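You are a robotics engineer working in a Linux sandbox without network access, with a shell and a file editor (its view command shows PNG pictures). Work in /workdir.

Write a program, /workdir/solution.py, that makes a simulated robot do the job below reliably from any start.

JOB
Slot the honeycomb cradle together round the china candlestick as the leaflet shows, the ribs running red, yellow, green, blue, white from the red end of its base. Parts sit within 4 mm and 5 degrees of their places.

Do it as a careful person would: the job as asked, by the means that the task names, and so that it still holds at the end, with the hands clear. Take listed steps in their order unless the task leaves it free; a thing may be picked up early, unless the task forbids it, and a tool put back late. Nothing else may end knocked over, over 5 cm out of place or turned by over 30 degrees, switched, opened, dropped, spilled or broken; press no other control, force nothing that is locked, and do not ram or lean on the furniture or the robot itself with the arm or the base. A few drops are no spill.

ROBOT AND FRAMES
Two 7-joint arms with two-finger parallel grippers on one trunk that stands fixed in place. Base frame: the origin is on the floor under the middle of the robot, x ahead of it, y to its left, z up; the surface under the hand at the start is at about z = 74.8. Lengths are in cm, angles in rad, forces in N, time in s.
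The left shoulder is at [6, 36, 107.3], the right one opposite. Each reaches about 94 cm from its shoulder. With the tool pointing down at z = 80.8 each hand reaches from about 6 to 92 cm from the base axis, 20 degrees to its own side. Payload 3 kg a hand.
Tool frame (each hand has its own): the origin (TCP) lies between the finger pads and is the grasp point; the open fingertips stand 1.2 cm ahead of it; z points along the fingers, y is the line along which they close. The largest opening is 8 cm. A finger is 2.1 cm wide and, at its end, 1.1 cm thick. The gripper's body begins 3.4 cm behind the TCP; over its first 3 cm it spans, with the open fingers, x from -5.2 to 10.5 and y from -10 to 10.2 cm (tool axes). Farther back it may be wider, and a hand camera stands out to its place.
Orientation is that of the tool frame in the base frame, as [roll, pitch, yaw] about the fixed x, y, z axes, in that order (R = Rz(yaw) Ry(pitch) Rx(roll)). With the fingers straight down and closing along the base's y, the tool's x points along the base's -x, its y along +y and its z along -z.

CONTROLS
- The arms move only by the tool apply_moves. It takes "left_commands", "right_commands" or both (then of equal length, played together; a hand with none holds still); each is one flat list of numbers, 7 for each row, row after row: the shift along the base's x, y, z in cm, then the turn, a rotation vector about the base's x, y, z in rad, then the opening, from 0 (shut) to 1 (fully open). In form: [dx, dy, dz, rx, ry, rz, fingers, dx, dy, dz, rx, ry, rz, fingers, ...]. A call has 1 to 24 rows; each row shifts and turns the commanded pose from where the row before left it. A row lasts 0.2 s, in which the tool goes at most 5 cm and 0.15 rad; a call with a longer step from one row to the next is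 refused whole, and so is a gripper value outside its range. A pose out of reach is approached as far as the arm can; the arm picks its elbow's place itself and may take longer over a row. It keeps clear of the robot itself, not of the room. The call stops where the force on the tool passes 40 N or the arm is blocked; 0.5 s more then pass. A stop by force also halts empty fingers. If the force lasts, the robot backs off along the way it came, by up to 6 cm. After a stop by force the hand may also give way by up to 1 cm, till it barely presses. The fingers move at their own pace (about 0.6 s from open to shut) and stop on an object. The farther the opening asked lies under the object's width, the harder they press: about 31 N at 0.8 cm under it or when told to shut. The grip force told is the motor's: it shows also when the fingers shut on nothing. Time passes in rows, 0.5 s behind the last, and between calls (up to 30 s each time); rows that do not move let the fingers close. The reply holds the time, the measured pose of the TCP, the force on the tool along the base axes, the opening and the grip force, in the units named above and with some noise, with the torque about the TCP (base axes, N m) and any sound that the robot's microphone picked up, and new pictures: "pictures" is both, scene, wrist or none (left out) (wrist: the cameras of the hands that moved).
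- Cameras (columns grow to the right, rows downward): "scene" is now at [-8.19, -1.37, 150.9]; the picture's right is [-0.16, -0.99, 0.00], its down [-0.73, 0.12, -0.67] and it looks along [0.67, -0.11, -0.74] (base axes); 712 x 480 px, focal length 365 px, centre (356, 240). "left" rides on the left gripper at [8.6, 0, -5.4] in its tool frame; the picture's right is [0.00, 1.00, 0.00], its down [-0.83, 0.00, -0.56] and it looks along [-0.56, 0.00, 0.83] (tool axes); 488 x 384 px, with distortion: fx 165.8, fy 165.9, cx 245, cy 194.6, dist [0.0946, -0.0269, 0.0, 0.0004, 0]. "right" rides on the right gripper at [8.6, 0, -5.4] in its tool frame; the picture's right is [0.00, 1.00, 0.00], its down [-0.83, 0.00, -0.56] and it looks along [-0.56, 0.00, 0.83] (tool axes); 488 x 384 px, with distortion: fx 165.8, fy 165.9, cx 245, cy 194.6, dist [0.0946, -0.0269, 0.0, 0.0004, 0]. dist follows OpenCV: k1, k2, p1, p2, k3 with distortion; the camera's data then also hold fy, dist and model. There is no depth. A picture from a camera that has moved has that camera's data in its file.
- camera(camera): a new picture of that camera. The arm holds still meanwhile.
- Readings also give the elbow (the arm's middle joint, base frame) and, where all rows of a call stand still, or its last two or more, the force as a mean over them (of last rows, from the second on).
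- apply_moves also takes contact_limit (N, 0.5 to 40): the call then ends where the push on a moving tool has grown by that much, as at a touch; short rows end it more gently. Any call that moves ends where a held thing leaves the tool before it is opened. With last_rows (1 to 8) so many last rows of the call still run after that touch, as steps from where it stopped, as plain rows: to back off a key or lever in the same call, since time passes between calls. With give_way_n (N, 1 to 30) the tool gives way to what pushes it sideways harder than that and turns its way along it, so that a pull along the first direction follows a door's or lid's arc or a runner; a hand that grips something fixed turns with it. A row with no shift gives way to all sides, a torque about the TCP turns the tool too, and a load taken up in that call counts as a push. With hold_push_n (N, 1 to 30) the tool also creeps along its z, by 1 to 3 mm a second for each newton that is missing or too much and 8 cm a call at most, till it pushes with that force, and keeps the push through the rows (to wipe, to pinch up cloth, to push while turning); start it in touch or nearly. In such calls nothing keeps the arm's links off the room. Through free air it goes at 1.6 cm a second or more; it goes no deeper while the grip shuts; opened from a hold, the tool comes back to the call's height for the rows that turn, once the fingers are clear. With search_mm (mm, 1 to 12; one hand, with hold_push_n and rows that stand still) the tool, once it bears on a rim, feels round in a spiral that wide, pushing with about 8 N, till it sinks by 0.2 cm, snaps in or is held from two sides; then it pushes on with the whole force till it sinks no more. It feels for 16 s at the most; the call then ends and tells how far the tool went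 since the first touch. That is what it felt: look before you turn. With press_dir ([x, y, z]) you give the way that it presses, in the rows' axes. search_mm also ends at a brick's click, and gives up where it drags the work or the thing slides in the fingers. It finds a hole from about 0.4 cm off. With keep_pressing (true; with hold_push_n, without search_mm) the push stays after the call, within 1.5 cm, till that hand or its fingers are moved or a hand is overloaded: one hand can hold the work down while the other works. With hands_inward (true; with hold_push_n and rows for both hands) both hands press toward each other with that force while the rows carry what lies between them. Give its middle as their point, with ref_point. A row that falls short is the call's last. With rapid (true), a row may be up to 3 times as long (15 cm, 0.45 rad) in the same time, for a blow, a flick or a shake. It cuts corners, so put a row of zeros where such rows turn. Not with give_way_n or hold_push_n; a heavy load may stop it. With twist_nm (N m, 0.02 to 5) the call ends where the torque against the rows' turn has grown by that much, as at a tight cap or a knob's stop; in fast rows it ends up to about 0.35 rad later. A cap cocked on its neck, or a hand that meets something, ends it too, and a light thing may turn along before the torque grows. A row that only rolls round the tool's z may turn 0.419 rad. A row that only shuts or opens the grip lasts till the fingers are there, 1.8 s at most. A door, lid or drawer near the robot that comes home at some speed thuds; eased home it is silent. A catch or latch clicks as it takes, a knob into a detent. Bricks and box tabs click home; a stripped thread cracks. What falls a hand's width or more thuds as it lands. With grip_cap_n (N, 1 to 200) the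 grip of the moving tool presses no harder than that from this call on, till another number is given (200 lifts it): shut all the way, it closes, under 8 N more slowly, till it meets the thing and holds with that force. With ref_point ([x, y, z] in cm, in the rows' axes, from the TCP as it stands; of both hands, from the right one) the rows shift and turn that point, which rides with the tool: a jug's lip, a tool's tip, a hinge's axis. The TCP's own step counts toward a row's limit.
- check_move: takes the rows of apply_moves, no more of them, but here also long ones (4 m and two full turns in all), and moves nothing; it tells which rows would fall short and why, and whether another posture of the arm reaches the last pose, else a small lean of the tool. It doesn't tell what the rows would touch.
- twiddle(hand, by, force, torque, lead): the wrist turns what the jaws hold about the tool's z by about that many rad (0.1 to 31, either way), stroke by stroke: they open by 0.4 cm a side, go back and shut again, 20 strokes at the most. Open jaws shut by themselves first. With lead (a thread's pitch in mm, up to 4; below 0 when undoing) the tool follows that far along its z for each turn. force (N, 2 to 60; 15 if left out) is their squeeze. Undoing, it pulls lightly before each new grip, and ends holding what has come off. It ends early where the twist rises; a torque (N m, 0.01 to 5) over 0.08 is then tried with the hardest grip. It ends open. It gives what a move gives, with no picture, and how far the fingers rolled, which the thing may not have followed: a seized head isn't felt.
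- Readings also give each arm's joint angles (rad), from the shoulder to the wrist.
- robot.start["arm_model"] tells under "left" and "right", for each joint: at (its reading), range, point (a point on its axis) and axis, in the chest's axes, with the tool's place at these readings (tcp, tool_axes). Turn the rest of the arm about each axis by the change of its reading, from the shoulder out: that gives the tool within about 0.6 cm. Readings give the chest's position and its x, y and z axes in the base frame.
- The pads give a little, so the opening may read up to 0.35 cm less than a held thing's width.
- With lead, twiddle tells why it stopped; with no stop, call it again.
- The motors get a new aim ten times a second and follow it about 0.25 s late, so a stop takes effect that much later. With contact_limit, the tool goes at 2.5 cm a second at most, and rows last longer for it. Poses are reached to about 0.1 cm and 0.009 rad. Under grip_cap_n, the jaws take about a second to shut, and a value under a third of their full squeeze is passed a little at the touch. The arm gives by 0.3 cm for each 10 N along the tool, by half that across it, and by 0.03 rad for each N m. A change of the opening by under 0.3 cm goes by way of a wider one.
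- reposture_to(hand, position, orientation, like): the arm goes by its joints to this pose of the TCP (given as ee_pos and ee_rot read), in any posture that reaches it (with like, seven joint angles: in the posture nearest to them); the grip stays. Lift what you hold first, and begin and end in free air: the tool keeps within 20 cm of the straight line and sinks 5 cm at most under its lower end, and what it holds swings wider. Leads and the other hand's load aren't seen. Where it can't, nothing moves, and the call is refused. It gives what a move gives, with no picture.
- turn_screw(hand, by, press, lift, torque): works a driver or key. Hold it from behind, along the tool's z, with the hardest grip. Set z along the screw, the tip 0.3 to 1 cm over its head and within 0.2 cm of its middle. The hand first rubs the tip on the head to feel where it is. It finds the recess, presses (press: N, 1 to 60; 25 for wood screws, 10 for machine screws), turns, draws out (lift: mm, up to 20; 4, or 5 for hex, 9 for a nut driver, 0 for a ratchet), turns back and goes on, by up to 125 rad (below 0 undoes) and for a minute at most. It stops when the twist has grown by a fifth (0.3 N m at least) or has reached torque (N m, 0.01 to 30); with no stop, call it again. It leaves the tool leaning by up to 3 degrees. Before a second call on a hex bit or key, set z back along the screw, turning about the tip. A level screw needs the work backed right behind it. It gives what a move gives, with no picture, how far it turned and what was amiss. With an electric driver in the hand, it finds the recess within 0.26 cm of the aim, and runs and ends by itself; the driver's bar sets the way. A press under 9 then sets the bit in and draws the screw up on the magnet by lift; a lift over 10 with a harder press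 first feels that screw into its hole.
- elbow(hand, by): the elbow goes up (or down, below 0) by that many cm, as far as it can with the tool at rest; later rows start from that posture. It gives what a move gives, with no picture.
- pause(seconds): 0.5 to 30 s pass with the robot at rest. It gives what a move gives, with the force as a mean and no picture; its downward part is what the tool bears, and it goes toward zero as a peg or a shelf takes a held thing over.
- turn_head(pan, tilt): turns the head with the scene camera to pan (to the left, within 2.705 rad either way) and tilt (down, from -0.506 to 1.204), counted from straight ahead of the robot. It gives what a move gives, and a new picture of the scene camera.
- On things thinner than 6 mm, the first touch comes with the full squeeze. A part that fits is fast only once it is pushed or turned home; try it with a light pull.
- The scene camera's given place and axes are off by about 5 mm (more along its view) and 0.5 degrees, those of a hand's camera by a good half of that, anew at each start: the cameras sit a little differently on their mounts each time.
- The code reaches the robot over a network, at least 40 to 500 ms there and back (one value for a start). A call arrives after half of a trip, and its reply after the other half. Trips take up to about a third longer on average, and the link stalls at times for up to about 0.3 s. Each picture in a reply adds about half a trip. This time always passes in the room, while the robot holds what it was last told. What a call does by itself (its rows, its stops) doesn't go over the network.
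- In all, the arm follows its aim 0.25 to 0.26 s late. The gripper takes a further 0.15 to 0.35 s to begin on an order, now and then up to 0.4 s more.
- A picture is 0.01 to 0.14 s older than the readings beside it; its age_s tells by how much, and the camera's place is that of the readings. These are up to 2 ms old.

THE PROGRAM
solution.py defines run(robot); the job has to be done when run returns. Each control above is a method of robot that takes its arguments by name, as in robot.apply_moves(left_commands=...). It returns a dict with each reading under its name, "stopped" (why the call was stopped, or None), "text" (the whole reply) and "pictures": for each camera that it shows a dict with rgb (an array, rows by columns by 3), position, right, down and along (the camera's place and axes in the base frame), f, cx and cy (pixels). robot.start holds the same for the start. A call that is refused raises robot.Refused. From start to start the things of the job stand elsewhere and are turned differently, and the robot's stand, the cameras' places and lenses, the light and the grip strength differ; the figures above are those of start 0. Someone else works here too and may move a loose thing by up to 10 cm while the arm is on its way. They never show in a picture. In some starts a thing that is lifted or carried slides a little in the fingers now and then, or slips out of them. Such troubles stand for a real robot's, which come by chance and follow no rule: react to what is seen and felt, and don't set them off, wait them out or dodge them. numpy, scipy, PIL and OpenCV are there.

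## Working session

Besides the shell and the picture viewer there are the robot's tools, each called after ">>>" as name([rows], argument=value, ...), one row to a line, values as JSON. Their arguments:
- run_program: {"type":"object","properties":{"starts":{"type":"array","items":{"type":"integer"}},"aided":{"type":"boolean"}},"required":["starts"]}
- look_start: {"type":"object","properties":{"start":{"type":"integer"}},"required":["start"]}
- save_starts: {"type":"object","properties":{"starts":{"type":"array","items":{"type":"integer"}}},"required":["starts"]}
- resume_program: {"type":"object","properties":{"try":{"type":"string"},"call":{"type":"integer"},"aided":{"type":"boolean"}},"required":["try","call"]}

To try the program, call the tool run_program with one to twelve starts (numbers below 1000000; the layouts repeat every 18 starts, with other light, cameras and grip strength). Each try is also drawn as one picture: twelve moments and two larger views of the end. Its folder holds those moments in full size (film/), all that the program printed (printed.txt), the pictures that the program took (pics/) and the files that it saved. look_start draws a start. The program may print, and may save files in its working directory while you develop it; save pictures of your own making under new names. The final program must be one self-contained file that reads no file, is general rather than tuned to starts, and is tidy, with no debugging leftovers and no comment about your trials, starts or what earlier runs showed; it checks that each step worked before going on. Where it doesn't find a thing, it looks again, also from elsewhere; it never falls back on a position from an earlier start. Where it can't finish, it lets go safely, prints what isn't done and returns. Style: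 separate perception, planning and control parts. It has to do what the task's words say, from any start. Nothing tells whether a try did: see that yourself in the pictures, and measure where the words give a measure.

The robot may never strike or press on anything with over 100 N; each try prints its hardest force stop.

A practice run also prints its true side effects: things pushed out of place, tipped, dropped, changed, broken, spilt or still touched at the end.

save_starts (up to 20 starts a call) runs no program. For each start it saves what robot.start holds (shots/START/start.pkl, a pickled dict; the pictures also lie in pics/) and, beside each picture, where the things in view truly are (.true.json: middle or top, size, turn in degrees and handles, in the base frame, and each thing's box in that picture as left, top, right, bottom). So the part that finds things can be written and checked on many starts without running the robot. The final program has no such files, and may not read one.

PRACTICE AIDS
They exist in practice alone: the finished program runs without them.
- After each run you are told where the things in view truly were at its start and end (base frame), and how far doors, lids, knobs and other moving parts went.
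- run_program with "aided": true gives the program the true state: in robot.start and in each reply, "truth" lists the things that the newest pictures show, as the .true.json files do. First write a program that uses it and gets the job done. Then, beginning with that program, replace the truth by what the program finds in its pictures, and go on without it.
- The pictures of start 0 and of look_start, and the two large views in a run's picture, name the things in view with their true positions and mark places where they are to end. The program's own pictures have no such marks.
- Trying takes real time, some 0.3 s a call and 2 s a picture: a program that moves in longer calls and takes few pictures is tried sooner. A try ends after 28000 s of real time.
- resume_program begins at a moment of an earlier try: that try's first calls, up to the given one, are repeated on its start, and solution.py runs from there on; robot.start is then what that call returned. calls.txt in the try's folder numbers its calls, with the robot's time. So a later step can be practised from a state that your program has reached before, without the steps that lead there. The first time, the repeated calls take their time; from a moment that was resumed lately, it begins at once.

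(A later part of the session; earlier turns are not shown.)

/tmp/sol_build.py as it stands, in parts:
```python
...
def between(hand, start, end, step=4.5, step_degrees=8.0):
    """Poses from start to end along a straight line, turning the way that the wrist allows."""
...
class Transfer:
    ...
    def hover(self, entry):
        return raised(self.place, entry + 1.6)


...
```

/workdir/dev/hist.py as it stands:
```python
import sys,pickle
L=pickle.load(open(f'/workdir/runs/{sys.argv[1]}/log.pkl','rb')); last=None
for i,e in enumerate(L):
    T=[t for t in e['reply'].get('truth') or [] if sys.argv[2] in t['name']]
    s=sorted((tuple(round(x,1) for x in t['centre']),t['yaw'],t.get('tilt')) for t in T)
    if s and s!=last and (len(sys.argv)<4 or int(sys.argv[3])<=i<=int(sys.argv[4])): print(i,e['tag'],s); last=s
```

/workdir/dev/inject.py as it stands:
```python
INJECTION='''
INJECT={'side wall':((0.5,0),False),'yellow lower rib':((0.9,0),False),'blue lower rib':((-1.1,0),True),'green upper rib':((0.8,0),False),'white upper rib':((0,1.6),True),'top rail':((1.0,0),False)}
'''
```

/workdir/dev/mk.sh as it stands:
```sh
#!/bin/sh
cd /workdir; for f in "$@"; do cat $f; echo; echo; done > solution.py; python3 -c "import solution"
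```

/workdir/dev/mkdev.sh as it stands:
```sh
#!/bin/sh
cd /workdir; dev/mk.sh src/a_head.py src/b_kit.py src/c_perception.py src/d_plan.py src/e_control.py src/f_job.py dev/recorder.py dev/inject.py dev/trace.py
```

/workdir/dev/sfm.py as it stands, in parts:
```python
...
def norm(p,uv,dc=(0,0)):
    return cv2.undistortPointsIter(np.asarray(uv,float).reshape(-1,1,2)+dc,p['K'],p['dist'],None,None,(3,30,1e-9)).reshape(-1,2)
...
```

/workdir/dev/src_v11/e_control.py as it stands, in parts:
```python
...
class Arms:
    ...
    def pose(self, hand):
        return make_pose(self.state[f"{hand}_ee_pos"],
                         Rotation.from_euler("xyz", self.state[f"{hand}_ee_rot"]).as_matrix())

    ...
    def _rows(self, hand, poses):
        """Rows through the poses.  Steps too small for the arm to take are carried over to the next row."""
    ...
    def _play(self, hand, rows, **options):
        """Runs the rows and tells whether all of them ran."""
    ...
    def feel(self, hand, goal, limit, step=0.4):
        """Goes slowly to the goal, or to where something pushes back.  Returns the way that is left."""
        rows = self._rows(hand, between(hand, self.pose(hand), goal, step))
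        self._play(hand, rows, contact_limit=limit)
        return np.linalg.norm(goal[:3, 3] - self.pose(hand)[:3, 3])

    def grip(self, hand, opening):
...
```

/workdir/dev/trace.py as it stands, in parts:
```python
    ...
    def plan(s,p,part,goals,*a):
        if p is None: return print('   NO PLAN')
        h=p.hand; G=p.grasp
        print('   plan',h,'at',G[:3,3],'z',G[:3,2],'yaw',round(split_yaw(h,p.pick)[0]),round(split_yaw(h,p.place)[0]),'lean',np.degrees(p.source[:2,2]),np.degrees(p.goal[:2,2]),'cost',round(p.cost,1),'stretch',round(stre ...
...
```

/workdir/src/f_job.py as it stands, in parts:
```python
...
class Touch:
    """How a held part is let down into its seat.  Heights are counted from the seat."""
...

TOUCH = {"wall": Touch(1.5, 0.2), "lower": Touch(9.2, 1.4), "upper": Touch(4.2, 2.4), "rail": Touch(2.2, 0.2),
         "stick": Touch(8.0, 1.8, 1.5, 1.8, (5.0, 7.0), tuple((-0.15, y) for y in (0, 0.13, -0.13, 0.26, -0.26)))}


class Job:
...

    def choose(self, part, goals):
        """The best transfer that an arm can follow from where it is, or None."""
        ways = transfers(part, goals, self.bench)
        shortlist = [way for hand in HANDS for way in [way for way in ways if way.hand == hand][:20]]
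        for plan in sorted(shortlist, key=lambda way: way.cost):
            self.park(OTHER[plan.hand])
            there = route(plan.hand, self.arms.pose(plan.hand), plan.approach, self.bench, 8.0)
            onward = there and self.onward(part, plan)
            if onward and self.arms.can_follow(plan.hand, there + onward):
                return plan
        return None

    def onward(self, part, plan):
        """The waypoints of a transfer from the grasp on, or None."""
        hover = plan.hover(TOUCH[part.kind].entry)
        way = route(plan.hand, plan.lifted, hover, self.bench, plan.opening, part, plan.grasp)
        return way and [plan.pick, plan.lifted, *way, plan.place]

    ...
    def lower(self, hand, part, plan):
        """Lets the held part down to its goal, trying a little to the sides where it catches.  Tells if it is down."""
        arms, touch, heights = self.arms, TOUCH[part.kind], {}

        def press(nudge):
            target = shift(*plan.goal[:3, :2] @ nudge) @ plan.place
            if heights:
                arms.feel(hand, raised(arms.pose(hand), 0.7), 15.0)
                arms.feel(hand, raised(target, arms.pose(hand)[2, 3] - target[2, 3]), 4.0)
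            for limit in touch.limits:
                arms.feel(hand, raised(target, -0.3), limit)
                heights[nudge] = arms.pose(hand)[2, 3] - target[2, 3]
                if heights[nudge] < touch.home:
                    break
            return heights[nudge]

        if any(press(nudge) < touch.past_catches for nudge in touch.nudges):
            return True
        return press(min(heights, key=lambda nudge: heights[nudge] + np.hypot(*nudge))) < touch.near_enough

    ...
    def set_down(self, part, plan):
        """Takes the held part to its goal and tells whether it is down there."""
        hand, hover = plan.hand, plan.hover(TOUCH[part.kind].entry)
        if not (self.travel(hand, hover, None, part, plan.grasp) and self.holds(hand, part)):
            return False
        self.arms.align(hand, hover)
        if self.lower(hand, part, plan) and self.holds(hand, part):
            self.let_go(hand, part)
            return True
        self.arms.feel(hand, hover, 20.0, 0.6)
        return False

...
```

>>> run_program(starts=[25,29,33,21], aided=true)

```text
start 25: the program ran to its end; ended at 1242 s after 803 calls; force stops 0; side effects: none; picture: runs/012_start25/film.png
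truly, at the start (base frame, cm): slotted side wall middle [85.5, 16.5, 79.4], turned -90.0 degrees; slotted top rail middle [79.3, 16.5, 76.6], turned -90.0 degrees; slotted side wall middle [88.6, 16.5, 79.4], turned -90.0 degrees; slotted top rail middle [82.4, 16.5, 76.6], turned -90.0 degrees; red-taped lower rib middle [66.5, 15.7, 77.3], turned 0.0 degrees; yellow-taped lower rib middle [66.5, 25.6, 77.3], turned 0.0 degrees; green-taped lower rib middle [66.5, 12.4, 77.3], turned 0.0 degrees; blue-taped lower rib middle [66.5, 22.3, 77.3], turned 0.0 degrees; white-taped lower rib middle [66.5, 19.0, 77.3], turned 0.0 degrees; red-taped upper rib middle [66.5, -34.7, 77.4], turned 0.0 degrees; yellow-taped upper rib middle [66.5, -44.6, 77.4], turned 0.0 degrees; green-taped upper rib middle [66.5, -38.0, 77.4], turned 0.0 degrees; blue-taped upper rib middle [66.5, -31.4, 77.4], turned 0.0 degrees; white-taped upper rib middle [66.5, -41.3, 77.4], turned 0.0 degrees; china candlestick middle [81.5, -36.7, 78.3], turned -9.0 degrees; cradle base middle [68.3, -9.5, 76.3], turned -90.0 degrees
truly, at the end (base frame, cm): slotted side wall middle [63.5, -9.3, 80.9], turned -90.0 degrees; slotted top rail middle [79.3, 16.5, 76.6], turned -90.0 degrees; slotted side wall middle [73.4, -9.3, 80.9], turned -90.0 degrees; slotted top rail middle [82.4, 16.5, 76.6], turned -90.0 degrees; red-taped lower rib middle [68.4, -0.3, 78.8], turned 0.0 degrees; yellow-taped lower rib middle [68.5, -4.8, 78.8], turned 0.0 degrees; green-taped lower rib middle [68.4, -9.3, 78.8], turned 0.0 degrees; blue-taped lower rib middle [68.4, -13.9, 78.8], turned 0.0 degrees; white-taped lower rib middle [68.4, -18.3, 78.8], turned 0.0 degrees; red-taped upper rib middle [68.5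, -0.3, 83.9], turned 0.0 degrees; yellow-taped upper rib middle [68.5, -4.8, 83.9], turned 0.0 degrees; green-taped upper rib middle [68.5, -9.3, 83.9], turned 0.0 degrees; blue-taped upper rib middle [68.4, -13.8, 83.9], turned 0.0 degrees; white-taped upper rib middle [66.5, -43.3, 76.5], turned 0.0 degrees; china candlestick middle [68.4, -9.5, 81.2], turned -179.0 degrees
[('correct', 'side wall'), ('reseat', 'side wall'), ('lower', 'yellow lower rib'), ('deliver', 'yellow lower rib'), ('correct', 'candlestick'), ('lower', 'white upper rib'), ('deliver', 'white upper rib'), ('search', 'white upper rib')] ['Stopped: the white upper rib is not to be seen standing on the bench.  Not in place: white upper rib, top rail, top rail\n'] 803 calls 317 s cpu

start 29: the program ran to its end; ended at 1349 s after 829 calls; force stops 1, the hardest at 40 N; side effects: none; picture: runs/012_start29/film.png
truly, at the start (base frame, cm): slotted side wall middle [60.6, 26.5, 79.4], turned -90.0 degrees; slotted top rail middle [54.4, 26.5, 76.6], turned -90.0 degrees; slotted side wall middle [63.7, 26.5, 79.4], turned -90.0 degrees; slotted top rail middle [77.9, 22.5, 75.8], turned 91.0 degrees; red-taped lower rib middle [41.5, 25.7, 77.3], turned 0.0 degrees; yellow-taped lower rib middle [41.5, 35.6, 77.3], turned 0.0 degrees; green-taped lower rib middle [41.5, 22.4, 77.3], turned 0.0 degrees; blue-taped lower rib middle [41.5, 32.3, 77.3], turned 0.0 degrees; white-taped lower rib middle [41.5, 29.0, 77.3], turned 0.0 degrees; red-taped upper rib middle [41.5, -24.7, 77.4], turned 0.0 degrees; yellow-taped upper rib middle [41.5, -34.6, 77.4], turned 0.0 degrees; green-taped upper rib middle [41.5, -28.0, 77.4], turned 0.0 degrees; blue-taped upper rib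 middle [41.5, -21.4, 77.4], turned 0.0 degrees; white-taped upper rib middle [41.5, -31.3, 77.4], turned 0.0 degrees; china candlestick middle [56.5, -26.7, 78.3], turned -9.0 degrees; leaflet middle [75.4, -16.8, 87.3], turned -84.0 degrees
truly, at the end (base frame, cm): slotted side wall middle [38.4, 0.4, 80.9], turned -90.0 degrees; slotted top rail middle [40.5, 0.4, 86.1], turned -90.0 degrees; slotted side wall middle [48.4, 0.4, 80.9], turned -90.0 degrees; slotted top rail middle [46.2, 0.3, 86.1], turned 90.0 degrees; red-taped lower rib middle [43.5, 9.4, 78.8], turned 0.0 degrees; yellow-taped lower rib middle [43.4, 4.9, 78.8], turned 0.0 degrees; green-taped lower rib middle [43.5, 0.4, 78.8], turned 0.0 degrees; blue-taped lower rib middle [43.4, -4.1, 78.8], turned 0.0 degrees; white-taped lower rib middle [43.4, -8.6, 78.8], turned 0.0 degrees; red-taped upper rib middle [43.4, 9.4, 83.9], turned 0.0 degrees; yellow-taped upper rib middle [43.4, 4.9, 83.9], turned 0.0 degrees; green-taped upper rib middle [43.4, 0.4, 83.9], turned 0.0 degrees; blue-taped upper rib middle [43.4, -4.1, 83.9], turned 0.0 degrees; white-taped upper rib middle [43.3, -8.6, 83.9], turned 0.0 degrees; china candlestick middle [43.4, 0.2, 81.2], turned -1.0 degrees
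[('correct', 'side wall'), ('reseat', 'side wall'), ('correct', 'candlestick'), ('lower', 'white upper rib'), ('deliver', 'white upper rib'), ('correct', 'top rail'), ('reseat', 'top rail')] ['The cradle stands round the candlestick.\n'] 829 calls 371 s cpu

start 33: the program ran to its end; ended at 1289 s after 854 calls; force stops 0; side effects: none; picture: runs/012_start33/film.png
truly, at the start (base frame, cm): slotted side wall middle [80.5, 21.5, 79.4], turned -90.0 degrees; slotted top rail middle [74.3, 21.5, 76.6], turned -90.0 degrees; slotted side wall middle [83.6, 21.5, 79.4], turned -90.0 degrees; slotted top rail middle [77.4, 21.5, 76.6], turned -90.0 degrees; red-taped lower rib middle [61.5, 20.7, 77.3], turned 0.0 degrees; yellow-taped lower rib middle [61.5, 30.6, 77.3], turned 0.0 degrees; green-taped lower rib middle [61.5, 17.4, 77.3], turned 0.0 degrees; blue-taped lower rib middle [61.5, 27.3, 77.3], turned 0.0 degrees; white-taped lower rib middle [61.5, 24.0, 77.3], turned 0.0 degrees; red-taped upper rib middle [61.5, -29.7, 77.4], turned 0.0 degrees; yellow-taped upper rib middle [61.5, -39.6, 77.4], turned 0.0 degrees; green-taped upper rib middle [61.5, -33.0, 77.4], turned 0.0 degrees; blue-taped upper rib middle [61.5, -26.4, 77.4], turned 0.0 degrees; white-taped upper rib middle [61.5, -36.3, 77.4], turned 0.0 degrees; china candlestick middle [76.5, -31.7, 78.3], turned -9.0 degrees; cradle base middle [63.3, -4.5, 76.3], turned -90.0 degrees
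truly, at the end (base frame, cm): slotted side wall middle [58.4, -4.3, 80.9], turned -90.0 degrees; slotted top rail middle [60.5, -4.3, 86.1], turned -90.0 degrees; slotted side wall middle [68.4, -4.3, 80.9], turned -90.0 degrees; slotted top rail middle [66.1, -4.3, 86.1], turned -90.0 degrees; red-taped lower rib middle [63.4, 4.7, 78.8], turned 0.0 degrees; yellow-taped lower rib middle [63.4, 0.2, 78.8], turned 0.0 degrees; green-taped lower rib middle [63.4, -4.4, 78.8], turned 0.0 degrees; blue-taped lower rib middle [63.3, -8.9, 78.8], turned -180.0 degrees; white-taped lower rib middle [63.3, -13.3, 78.8], turned 180.0 degrees; red-taped upper rib middle [63.3, 4.7, 83.9], turned 0.0 degrees; yellow-taped upper rib middle [63.3, 0.2, 83.9], turned 0.0 degrees; green-taped upper rib middle [63.3, -4.3, 83.9], turned 0.0 degrees; blue-taped upper rib middle [63.3, -8.8, 83.9], turned 0.0 degrees; white-taped upper rib middle [63.3, -13.3, 83.9], turned 0.0 degrees; china candlestick middle [63.4, -4.5, 81.2], turned -2.0 degrees
[('correct', 'side wall'), ('reseat', 'side wall'), ('lower', 'yellow lower rib'), ('deliver', 'yellow lower rib'), ('lower', 'white upper rib'), ('deliver', 'white upper rib'), ('correct', 'top rail'), ('reseat', 'top rail')] ['The cradle stands round the candlestick.\n'] 854 calls 305 s cpu

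start 21: the program ran to its end; ended at 1275 s after 789 calls; force stops 0; side effects: none; picture: runs/012_start21/film.png
truly, at the start (base frame, cm): slotted side wall middle [75.5, 26.5, 79.4], turned -90.0 degrees; slotted top rail middle [74.5, 0.7, 75.8], turned 74.0 degrees; slotted side wall middle [78.6, 26.5, 79.4], turned -90.0 degrees; slotted top rail middle [60.9, 39.9, 75.8], turned -174.0 degrees; red-taped lower rib middle [56.5, 25.7, 77.3], turned 0.0 degrees; yellow-taped lower rib middle [56.5, 35.6, 77.3], turned 0.0 degrees; green-taped lower rib middle [56.5, 22.4, 77.3], turned 0.0 degrees; blue-taped lower rib middle [56.5, 32.3, 77.3], turned 0.0 degrees; white-taped lower rib middle [56.5, 29.0, 77.3], turned 0.0 degrees; red-taped upper rib middle [56.5, -24.7, 77.4], turned 0.0 degrees; yellow-taped upper rib middle [56.5, -34.6, 77.4], turned 0.0 degrees; green-taped upper rib middle [56.5, -28.0, 77.4], turned 0.0 degrees; blue-taped upper rib middle [56.5, -21.4, 77.4], turned 0.0 degrees; white-taped upper rib middle [56.5, -31.3, 77.4], turned 0.0 degrees; china candlestick middle [71.5, -26.7, 78.3], turned -9.0 degrees; leaflet middle [91.7, -16.5, 87.3], turned -85.0 degrees
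truly, at the end (base frame, cm): slotted side wall middle [53.4, 0.5, 80.9], turned -90.0 degrees; slotted top rail middle [61.2, 0.5, 86.1], turned 90.0 degrees; slotted side wall middle [63.4, 0.5, 80.9], turned -90.0 degrees; slotted top rail middle [55.7, 0.5, 86.1], turned -90.0 degrees; red-taped lower rib middle [58.4, 9.5, 78.8], turned 0.0 degrees; yellow-taped lower rib middle [58.4, 5.0, 78.8], turned 0.0 degrees; green-taped lower rib middle [58.4, 0.5, 78.8], turned 0.0 degrees; blue-taped lower rib middle [58.4, -4.0, 78.8], turned 180.0 degrees; white-taped lower rib middle [58.4, -8.5, 78.8], turned 180.0 degrees; red-taped upper rib middle [58.4, 9.5, 83.9], turned 0.0 degrees; yellow-taped upper rib middle [58.4, 5.0, 83.9], turned 0.0 degrees; green-taped upper rib middle [58.5, 0.5, 83.9], turned 0.0 degrees; blue-taped upper rib middle [58.5, -4.0, 83.9], turned 0.0 degrees; white-taped upper rib middle [58.5, -8.5, 83.9], turned 0.0 degrees; china candlestick middle [58.4, 0.3, 81.2], turned -1.0 degrees
[('correct', 'side wall'), ('reseat', 'side wall'), ('lower', 'yellow lower rib'), ('deliver', 'yellow lower rib'), ('correct', 'candlestick'), ('lower', 'white upper rib'), ('deliver', 'white upper rib'), ('correct', 'top rail'), ('reseat', 'top rail')] ['The cradle stands round the candlestick.\n'] 789 calls 338 s cpu
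```

```bash
cd /workdir; awk '/===== fit \[.white upper/,/===== search/' runs/012_start25/dev.txt | cut -c1-175 | grep -v " lower n" | head -40;  awk '/===== fit \[.white upper/,/===== search/' runs/012_start25/dev.txt | cut -c1-150 | grep " lower n" | tail -45 | head -30; python3 dev/hist.py 012_start25 "white-taped upper" | tail -22 | cut -c1-100
```

```text
===== fit ['white upper rib']
   plan right at [0.  0.  4.4] z [ 0.  0. -1.] yaw 0 0 lean [-0.18 -0.  ] [0.47 0.03] cost 2.3 stretch 52.5 56.2 bend 0.54 0.75
  #559 896.8 r look_closely n15 [71.23, -42.49, 84.67] F [0.46, -0.47, 0.04] [0.03, 0.02, 0.02] w 7.92 0.1 q [-0.3  1.   0.5  1.1 -0.7  1.7 -0.3] 
  #562 899.3 r look_closely n6 [72.24, -33.36, 85.86] F [0.11, 0.76, -0.07] [-0.01, 0.02, 0.0] w 7.92 0.1 q [-0.4  0.9  0.7  1.3 -0.6  1.5 -0.1] 
   remeasure 0.16 0
   prepared white upper rib true off [ 0.   -0.03  0.18] yaw 0.0 0.0 tilt 0 
  #565 903.5 r pick_up n8 [66.41, -41.3, 81.84] F [0.1, 0.4, 0.5] [-0.02, -0.02, 0.04] w 1.86 0.0 q [-0.7  0.7  0.7  2.  -0.6  0.7  0.3] 
  #566 904.8 r pick_up n3 [66.51, -41.32, 82.0] F [-0.31, -0.1, 0.1] [-0.05, 0.01, 0.02] w 1.86 0.1 q [-0.7  0.7  0.7  2.  -0.6  0.7  0.3] 
  #567 906.2 r pick_up n3 [66.4, -41.29, 82.0] F [-0.01, 0.06, -0.22] [0.0, -0.05, 0.03] w 1.86 0.1 q [-0.7  0.7  0.7  2.  -0.6  0.7  0.3] 
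   still 0.17
  #570 909.0 r pick_up n6 [66.52, -41.25, 78.92] F [0.3, 0.6, 0.5] [0.02, 0.01, 0.01] w 1.86 0.0 q [-0.7  0.8  0.6  1.9 -0.7  0.7  0.3] 
  #571 910.4 r pick_up n3 [66.53, -41.27, 78.9] F [-0.32, -0.13, 0.15] [-0.01, -0.03, 0.02] w 0.96 27.2 q [-0.7  0.8  0.6  1.9 -0.7  0.7  0.3] 
  #572 912.1 r pick_up n5 [66.48, -41.41, 81.47] F [0.0, -0.1, -0.4] [0.0, -0.01, 0.01] w 0.96 27.1 q [-0.7  0.7  0.7  2.  -0.6  0.7  0.3] 
  #574 916.4 r deliver n14 [68.21, -18.3, 91.48] F [-0.6, 0.5, 0.8] [0.0, -0.01, 0.0] w 0.91 26.5 q [-0.4  0.6  0.8  1.8 -0.5  0.9  0.6] 
  #575 917.6 r deliver n3 [68.39, -18.44, 91.6] F [-0.05, 0.27, -0.15] [-0.05, -0.04, -0.01] w 0.91 27.3 q [-0.4  0.6  0.8  1.8 -0.5  0.9  0.6] 
   held white upper rib true off [ 0.02 -0.06  0.2 ] yaw 0.0 0.1 tilt 0 
   INJECT (0, 1.6) True
  #577 919.3 r deliver n4 [68.56, -16.95, 91.47] F [0.24, -0.01, 0.0] [0.02, -0.01, 0.01] w 0.91 26.8 q [-0.4  0.7  0.8  1.8 -0.5  1.   0.6] 
  #578 920.5 r deliver n3 [68.51, -16.84, 91.6] F [-0.11, 0.12, -0.01] [0.06, -0.04, -0.01] w 0.91 27.3 q [-0.4  0.7  0.8  1.8 -0.5  1.   0.6] 
   FAILED lower
  #637 995.4 r deliver n5 [68.33, -18.38, 91.53] F [0.2, 0.5, 0.6] [0.0, -0.01, -0.01] w 0.91 26.6 q [-0.3  0.6  0.6  1.8 -0.4  0.9  0.5] 
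  #639 999.4 r deliver n13 [66.52, -41.35, 84.71] F [0.5, 0.3, 0.8] [0.01, -0.01, 0.0] w 0.91 27.0 q [-0.6  0.6  0.5  2.  -0.4  0.7  0.2] 
  #640 1000.7 r deliver n3 [66.5, -41.38, 84.84] F [-0.32, 0.06, -0.04] [-0.02, -0.03, 0.01] w 0.91 26.8 q [-0.6  0.6  0.5  2.  -0.4  0.7  0.2] 
  #641 1002.1 r deliver n4 [66.46, -41.23, 84.91] F [-0.17, -0.49, 0.01] [0.01, 0.05, -0.02] w 0.91 27.1 q [-0.6  0.6  0.5  2.  -0.4  0.7  0.2] 
   held white upper rib true off [-0.06  0.02  0.19] yaw 0.0 -0.1 tilt 0 
  #647 1011.0 r let_go n3 [66.46, -41.11, 80.11] F [-0.18, -0.01, 0.46] [0.01, 0.05, 0.01] w 1.81 0.1 q [-0.5  0.7  0.4  2.  -0.5  0.6  0.2] 
  #648 1012.8 r let_go n6 [66.45, -41.22, 86.89] F [0.5, 0.8, -0.3] [-0.03, -0.01, 0.02] w 1.81 0.0 q [-0.6  0.5  0.5  2.  -0.4  0.7  0.2] 
   FAILED deliver
   plan right at [0.  0.  4.4] z [ 0.  0. -1.] yaw 0 0 lean [0. 0.] [0.47 0.03] cost 2.2 stretch 52.5 56.2 bend 0.54 0.75
  #651 1021.9 r look_closely n9 [71.09, -42.49, 84.51] F [0.05, -0.2, 0.17] [0.02, -0.01, -0.02] w 8.0 0.1 q [-0.3  1.   0.4  1.2 -0.6  1.6 -0.3] 
  #654 1024.5 r look_closely n6 [72.11, -33.43, 85.63] F [0.17, 0.84, 0.13] [0.03, -0.03, -0.03] w 8.0 0.0 q [-0.3  0.9  0.5  1.3 -0.5  1.4 -0.2] 
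   remeasure 0.03 -13
===== search ['white upper rib']
  #596 942.9 r lower n2 [68.54, -16.52, 90.35] F [0.5, -0.7, 0.4] [-0.03, 0.02, -0.01] w 0.91 27.5 q [-0.3  0.7  0.7  1.8 -0.5  0.9  0.6] 
  #597 944.3 r lower n13 [68.62, -16.52, 89.75] F [0.4, 0.2, 1.4] [-0.03, -0.09, -0.05] w 0.91 27.6 q [-0.3  0.7  0.7  1.8 -0.5  0.9  0.6] stopped in 
  #598 945.5 r lower n11 [68.48, -16.5, 89.69] F [0.1, 0.0, 0.2] [-0.01, -0.06, -0.01] w 0.91 27.0 q [-0.3  0.7  0.7  1.8 -0.5  0.9  0.6] stopped in r
  #599 946.8 r lower n11 [68.52, -16.47, 89.71] F [0.2, 0.9, 1.4] [0.02, -0.09, 0.0] w 0.91 26.6 q [-0.3  0.7  0.7  1.8 -0.5  0.9  0.6] stopped in row
  #600 948.2 r lower n11 [68.58, -16.5, 89.69] F [-0.1, -1.1, 1.9] [-0.03, 0.02, -0.01] w 0.91 27.2 q [-0.3  0.7  0.7  1.8 -0.5  0.9  0.6] stopped in 
  #601 949.3 r lower n2 [68.5, -16.5, 90.3] F [0.1, 1.0, 0.1] [0.0, 0.0, -0.01] w 0.91 26.9 q [-0.3  0.7  0.7  1.8 -0.5  0.9  0.6] 
  #602 950.3 r lower n2 [68.4, -17.12, 90.31] F [0.0, -0.7, 0.4] [0.04, 0.0, -0.02] w 0.91 27.3 q [-0.3  0.6  0.7  1.8 -0.5  0.9  0.6] 
  #603 951.7 r lower n13 [68.47, -17.09, 89.7] F [0.0, -1.0, 0.3] [0.01, -0.04, -0.05] w 0.91 27.3 q [-0.3  0.7  0.7  1.8 -0.5  0.9  0.6] stopped in r
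  #604 952.9 r lower n11 [68.5, -17.08, 89.71] F [-0.3, -0.9, 1.4] [0.01, -0.02, 0.01] w 0.91 27.1 q [-0.3  0.7  0.7  1.8 -0.5  0.9  0.6] stopped in r
  #605 954.2 r lower n11 [68.55, -17.08, 89.7] F [-0.4, -0.6, 1.0] [0.02, -0.06, 0.03] w 0.91 27.4 q [-0.3  0.7  0.7  1.8 -0.5  0.9  0.6] stopped in r
  #606 955.6 r lower n11 [68.53, -17.09, 89.69] F [0.3, 0.0, -0.1] [-0.02, -0.03, -0.03] w 0.91 27.3 q [-0.3  0.6  0.7  1.8 -0.5  0.9  0.6] stopped in
  #607 956.6 r lower n2 [68.39, -17.16, 90.31] F [-0.3, 0.3, 0.0] [0.0, 0.03, 0.03] w 0.91 26.5 q [-0.3  0.6  0.7  1.8 -0.5  0.9  0.6] 
  #608 957.6 r lower n2 [68.88, -16.87, 90.32] F [0.0, 0.3, 0.3] [0.0, -0.02, 0.04] w 0.91 26.8 q [-0.3  0.7  0.7  1.8 -0.5  0.9  0.6] 
  #609 959.1 r lower n13 [69.04, -16.79, 89.73] F [-0.2, -0.3, -0.2] [0.0, -0.01, 0.01] w 0.91 26.9 q [-0.3  0.7  0.7  1.8 -0.5  0.9  0.6] stopped in 
  #610 960.3 r lower n11 [69.06, -16.81, 89.73] F [0.9, -0.9, 1.0] [-0.02, -0.03, -0.02] w 0.91 27.3 q [-0.3  0.7  0.7  1.8 -0.5  0.9  0.6] stopped in
  #611 961.6 r lower n11 [69.05, -16.82, 89.73] F [-0.5, -0.6, 0.8] [-0.01, 0.01, -0.01] w 0.91 26.5 q [-0.3  0.7  0.7  1.8 -0.5  0.9  0.6] stopped in
  #612 962.9 r lower n11 [69.14, -16.81, 89.73] F [0.6, -0.5, 3.6] [-0.01, -0.08, -0.02] w 0.91 27.3 q [-0.3  0.7  0.7  1.7 -0.5  0.9  0.6] stopped in
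  #613 964.0 r lower n2 [68.96, -16.8, 90.34] F [0.0, -0.9, -0.2] [-0.01, 0.0, 0.01] w 0.91 26.6 q [-0.3  0.6  0.7  1.8 -0.5  0.9  0.6] 
  #614 965.1 r lower n3 [67.99, -16.81, 90.46] F [-1.1, 0.1, -0.2] [0.01, 0.05, 0.02] w 0.91 27.0 q [-0.3  0.6  0.7  1.8 -0.5  0.9  0.6] 
  #615 966.6 r lower n13 [67.98, -16.88, 89.71] F [-1.0, -0.7, 0.3] [-0.01, 0.0, -0.03] w 0.91 26.6 q [-0.3  0.6  0.7  1.8 -0.5  0.9  0.6] stopped in 
  #616 967.8 r lower n11 [67.98, -16.87, 89.71] F [0.2, 0.0, 0.5] [0.02, -0.02, 0.02] w 0.91 27.0 q [-0.3  0.6  0.7  1.8 -0.5  0.9  0.6] stopped in ro
  #617 969.1 r lower n11 [67.93, -16.86, 89.71] F [0.6, -1.0, 0.9] [0.01, 0.0, 0.01] w 0.91 27.2 q [-0.3  0.6  0.7  1.8 -0.5  0.9  0.6] stopped in row
  #618 970.5 r lower n11 [67.87, -16.78, 89.72] F [-1.0, 0.2, 0.5] [0.01, 0.0, -0.02] w 0.91 27.5 q [-0.3  0.6  0.7  1.8 -0.5  0.9  0.6] stopped in ro
  #619 971.5 r lower n2 [67.85, -16.85, 90.28] F [-0.2, -0.1, -0.1] [0.02, 0.03, 0.01] w 0.91 27.6 q [-0.3  0.6  0.7  1.8 -0.5  0.9  0.6] 
  #620 973.0 r lower n4 [69.42, -16.84, 90.33] F [0.2, 0.8, -0.7] [-0.03, 0.02, -0.02] w 0.91 27.1 q [-0.3  0.7  0.7  1.7 -0.5  0.9  0.6] 
  #621 974.4 r lower n13 [69.46, -16.78, 89.7] F [-1.0, 0.0, 1.6] [-0.02, -0.09, 0.02] w 0.91 26.8 q [-0.3  0.7  0.6  1.7 -0.5  0.9  0.6] stopped in r
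  #622 975.5 r lower n11 [69.56, -16.79, 89.72] F [-0.7, -0.1, 0.8] [0.0, -0.02, 0.01] w 0.91 26.9 q [-0.3  0.7  0.6  1.7 -0.5  0.9  0.6] stopped in r
  #623 976.8 r lower n11 [69.56, -16.78, 89.7] F [0.5, -1.7, 2.6] [-0.06, -0.06, -0.03] w 0.91 26.7 q [-0.3  0.7  0.6  1.7 -0.5  0.9  0.6] stopped in 
  #624 978.2 r lower n11 [69.57, -16.75, 89.71] F [-0.5, -0.1, 1.1] [0.02, -0.07, 0.0] w 0.91 26.9 q [-0.2  0.7  0.6  1.7 -0.5  0.9  0.6] stopped in r
  #625 979.2 r lower n2 [69.55, -16.79, 90.34] F [0.1, -0.5, 0.8] [-0.03, -0.02, 0.02] w 0.91 26.9 q [-0.3  0.6  0.6  1.7 -0.5  0.9  0.6] 
619 lower [((67.8, -16.9, 88.7), 0.0, 1)]
620 lower [((69.4, -16.9, 88.7), 0.0, 1)]
621 lower [((69.4, -16.8, 88.1), 0.0, 1)]
622 lower [((69.5, -16.8, 88.1), 0.0, 1)]
625 lower [((69.5, -16.8, 88.7), 0.0, 1)]
626 lower [((67.4, -16.8, 88.9), 0.0, 1)]
627 lower [((67.4, -16.8, 88.1), 0.0, 0)]
629 lower [((67.4, -17.0, 88.1), 0.0, 0)]
630 lower [((67.4, -16.9, 88.1), 0.0, 0)]
631 lower [((67.3, -16.9, 88.7), 0.0, 1)]
632 lower [((68.4, -16.7, 88.8), 0.0, 0)]
633 lower [((68.5, -16.8, 88.1), 0.0, 0)]
634 lower [((68.6, -16.8, 88.1), 0.0, 0)]
636 lower [((68.5, -16.8, 88.1), 0.0, 0)]
637 deliver [((68.3, -18.4, 89.9), 0.0, 1)]
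639 deliver [((66.5, -41.4, 83.1), 0.0, 0)]
640 deliver [((66.5, -41.4, 83.2), 0.0, 0)]
641 deliver [((66.4, -41.2, 83.3), 0.0, 0)]
643 lower [((66.4, -41.1, 78.6), 0.0, 0)]
646 lower [((66.5, -41.1, 78.6), 0.0, 0)]
647 let_go [((66.5, -41.2, 78.6), 0.0, 8)]
648 let_go [((66.5, -43.3, 76.5), 0.0, 90)]
```

```bash
cd /workdir; n=$(grep -n "stops so far" runs/012_start29/dev.txt | head -1 | cut -d: -f1); sed -n "$((n-12)),$((n+6))p" runs/012_start29/dev.txt | cut -c1-330
```

```text
   prepared yellow lower rib true off [-0.04  0.02  0.07] yaw 0.0 -0.4 tilt 0 
  #239 379.3 l pick_up n13 [37.18, 35.52, 82.59] F [-0.3, -0.2, -0.6] [-0.01, 0.01, 0.0] w 1.92 0.0 q [-0.1 -0.1  0.2  3.  -0.   0.2  0. ] 
  #240 380.6 l pick_up n3 [37.35, 35.62, 82.45] F [-0.27, 0.3, -0.07] [-0.02, 0.01, -0.04] w 1.92 0.1 q [-0.1 -0.   0.2  3.  -0.   0.2  0. ] 
   still 0.2
  #243 383.9 l pick_up n6 [37.49, 35.54, 79.42] F [-0.5, 0.9, -0.5] [0.02, -0.01, -0.03] w 1.92 0.1 q [-0.2  0.1  0.1  3.  -0.3  0.1  0.2] stopped in row 6 (left hand): the force on the tool changed by as much as was asked; the commanded pose now lies on the row's line, as far along as the tool got
  #244 385.6 l pick_up n3 [37.47, 35.53, 79.53] F [-0.04, 0.04, 0.2] [-0.03, 0.03, 0.01] w 0.92 42.3 q [-0.2  0.1  0.1  3.  -0.3  0.1  0.2] 
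  #245 387.3 l pick_up n5 [37.27, 35.52, 81.88] F [-0.6, 0.5, 0.6] [0.0, 0.01, -0.01] w 0.91 42.3 q [-0.2 -0.   0.2  3.  -0.1  0.2  0.1] 
  #247 390.5 l deliver n9 [37.1, 25.63, 90.29] F [0.32, -0.28, -0.22] [-0.02, -0.01, 0.0] w 0.91 41.6 q [ 0.1 -0.4  0.3  2.9  0.2  0.5  0.2] 
  #248 391.8 l deliver n3 [37.4, 25.79, 90.3] F [0.14, 0.02, 0.0] [-0.04, -0.02, -0.01] w 0.91 42.2 q [ 0.1 -0.3  0.3  2.9  0.2  0.5  0.2] 
  #249 393.0 l deliver n3 [37.27, 25.67, 90.29] F [-0.14, -0.08, 0.1] [-0.02, -0.01, 0.0] w 0.91 41.8 q [ 0.1 -0.3  0.3  2.9  0.2  0.5  0.2] 
   held yellow lower rib true off [-0.18  0.06  0.05] yaw 0.0 -0.3 tilt 0 
  #251 398.9 l lower n24 [37.44, 25.73, 80.73] F [0.8, 1.1, -0.1] [-0.02, 0.0, 0.03] w 0.91 41.7 q [-0.   0.1  0.3  2.9 -0.2  0.1  0.4] 
  #252 400.5 l lower n4 [37.47, 25.72, 79.54] F [0.2, -0.6, 0.0] [0.0, 0.06, -0.06] w 0.91 41.9 q [ 0.   0.1  0.2  2.9 -0.3  0.1  0.5] stops so far: 1, the hardest at 40 N stopped in row 4 (left hand): the force on the tool passed its limit at 40 N (the readings are from after the stop); the commanded pose is now the measured on
  #253 402.2 l let_go n3 [37.46, 25.72, 79.54] F [-0.05, -0.13, -0.07] [-0.02, -0.01, -0.01] w 1.81 0.0 q [ 0.   0.1  0.2  2.9 -0.3  0.1  0.5] stops so far: 1, the hardest at 40 N
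  #254 404.7 l let_go n9 [37.45, 25.69, 91.31] F [-0.3, -0.9, 0.5] [-0.02, 0.03, -0.01] w 1.81 0.1 q [ 0.  -0.4  0.3  2.9  0.2  0.6  0.2] stops so far: 1, the hardest at 40 N
   plan left at [7.25 0.   4.9 ] z [-0.47  0.   -0.88] yaw 0 0 lean [0. 0.] [ 0.21 -0.01] cost 7.6 stretch 45.9 54.7 bend 0.95 1.09
  #257 411.9 l look_closely n9 [46.11, 24.4, 84.4] F [0.31, -0.19, -0.32] [0.01, 0.02, 0.01] w 7.99 0.0 q [-0.1  0.3  0.3  2.3  0.3  1.   0.4] stops so far: 1, the hardest at 40 N
  #260 414.8 l look_closely n7 [46.82, 30.33, 84.46] F [-0.13, 0.56, -0.06] [0.02, 0.0, 0.01] w 7.99 0.0 q [-0.1  0.3  0.2  2.2 -0.   1.2  0.1] stops so far: 1, the hardest at 40 N
   remeasure 0.16 0
```

```bash
cd /workdir; python3 - <<'EOF'
p='src/f_job.py'; s=open(p).read()
s=s.replace('''TOUCH = {"wall": Touch(1.5, 0.2), "lower": Touch(9.2, 1.4), "upper": Touch(4.2, 2.4), "rail": Touch(2.2, 0.2),
         "stick": Touch(8.0, 1.8, 1.5, 1.8, (5.0, 7.0), tuple((-0.15, y) for y in (0, 0.13, -0.13, 0.26, -0.26)))}
''','''TOUCH = {"wall": Touch(1.5, 0.2), "lower": Touch(9.2, 1.4), "upper": Touch(4.2, 2.4), "rail": Touch(2.2, 0.2),
         "stick": Touch(8.0, 1.8, 1.5, 1.8, (5.0, 7.0), tuple((-0.15, y) for y in (0, 0.13, -0.13, 0.26, -0.26))),
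         "rack": Touch(1.5, 0.7, 0.5, limits=(5.0, 7.0))}
''')
s=s.replace('''    def choose(self, part, goals):''','''    def touch(self, part, plan):
        """How the part is let down at the plan's goal, which lies in the cradle or else lower, in a rack."""
        return TOUCH[part.kind if plan.goal[2, 3] > self.bench.level - 1.0 else "rack"]

    def choose(self, part, goals):''')
s=s.replace("hover = plan.hover(TOUCH[part.kind].entry)","hover = plan.hover(self.touch(part, plan).entry)")
s=s.replace("plan.hand, plan.hover(TOUCH[part.kind].entry)","plan.hand, plan.hover(self.touch(part, plan).entry)")
s=s.replace("self.arms, TOUCH[part.kind], {}","self.arms, self.touch(part, plan), {}")
open(p,'w').write(s)
p='src/e_control.py'; s=open(p).read()
s=s.replace('''        """Goes slowly to the goal, or to where something pushes back.  Returns the way that is left."""
        rows = self._rows(hand, between(hand, self.pose(hand), goal, step))
        self._play(hand, rows, contact_limit=limit)
''','''        """Goes slowly to the goal, or to where something pushes back.  Returns the way that is left."""
        *poses, nearly = ([self.pose(hand)] + between(hand, self.pose(hand), goal, step))[:-1]
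        poses = (poses + [nearly])[1:] + between(hand, nearly, goal, step / 2)
        self._play(hand, self._rows(hand, poses), contact_limit=limit)
''')
open(p,'w').write(s)
EOF
grep -n "def feel" -A8 src/e_control.py
```

```text
69:    def feel(self, hand, goal, limit, step=0.4):
70-        """Goes slowly to the goal, or to where something pushes back.  Returns the way that is left."""
71-        *poses, nearly = ([self.pose(hand)] + between(hand, self.pose(hand), goal, step))[:-1]
72-        poses = (poses + [nearly])[1:] + between(hand, nearly, goal, step / 2)
73-        self._play(hand, self._rows(hand, poses), contact_limit=limit)
74-        return np.linalg.norm(goal[:3, 3] - self.pose(hand)[:3, 3])
75-
76-    def grip(self, hand, opening):
77-        self.opening[hand] = min(8.0, opening)
```

```bash
cd /workdir; python3 - <<'EOF'
p='src/e_control.py'; s=open(p).read()
a=s.index('        """Goes slowly to the goal, or'); b=s.index('        return np.linalg.norm(goal[:3, 3] - self.pose(hand)[:3, 3])')
s=s[:a]+'''        """Goes slowly to the goal, slower at the end, or to where something pushes back.  Returns the way left."""
        poses = between(hand, self.pose(hand), goal, step / 2, 4.0)
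        self._play(hand, self._rows(hand, poses[1:-4:2] + poses[-4:]), contact_limit=limit)
'''+s[b:]
open(p,'w').write(s)
EOF
echo "INJECTION=''" > dev/inject.py; dev/mkdev.sh
```

```text
(no output)
```

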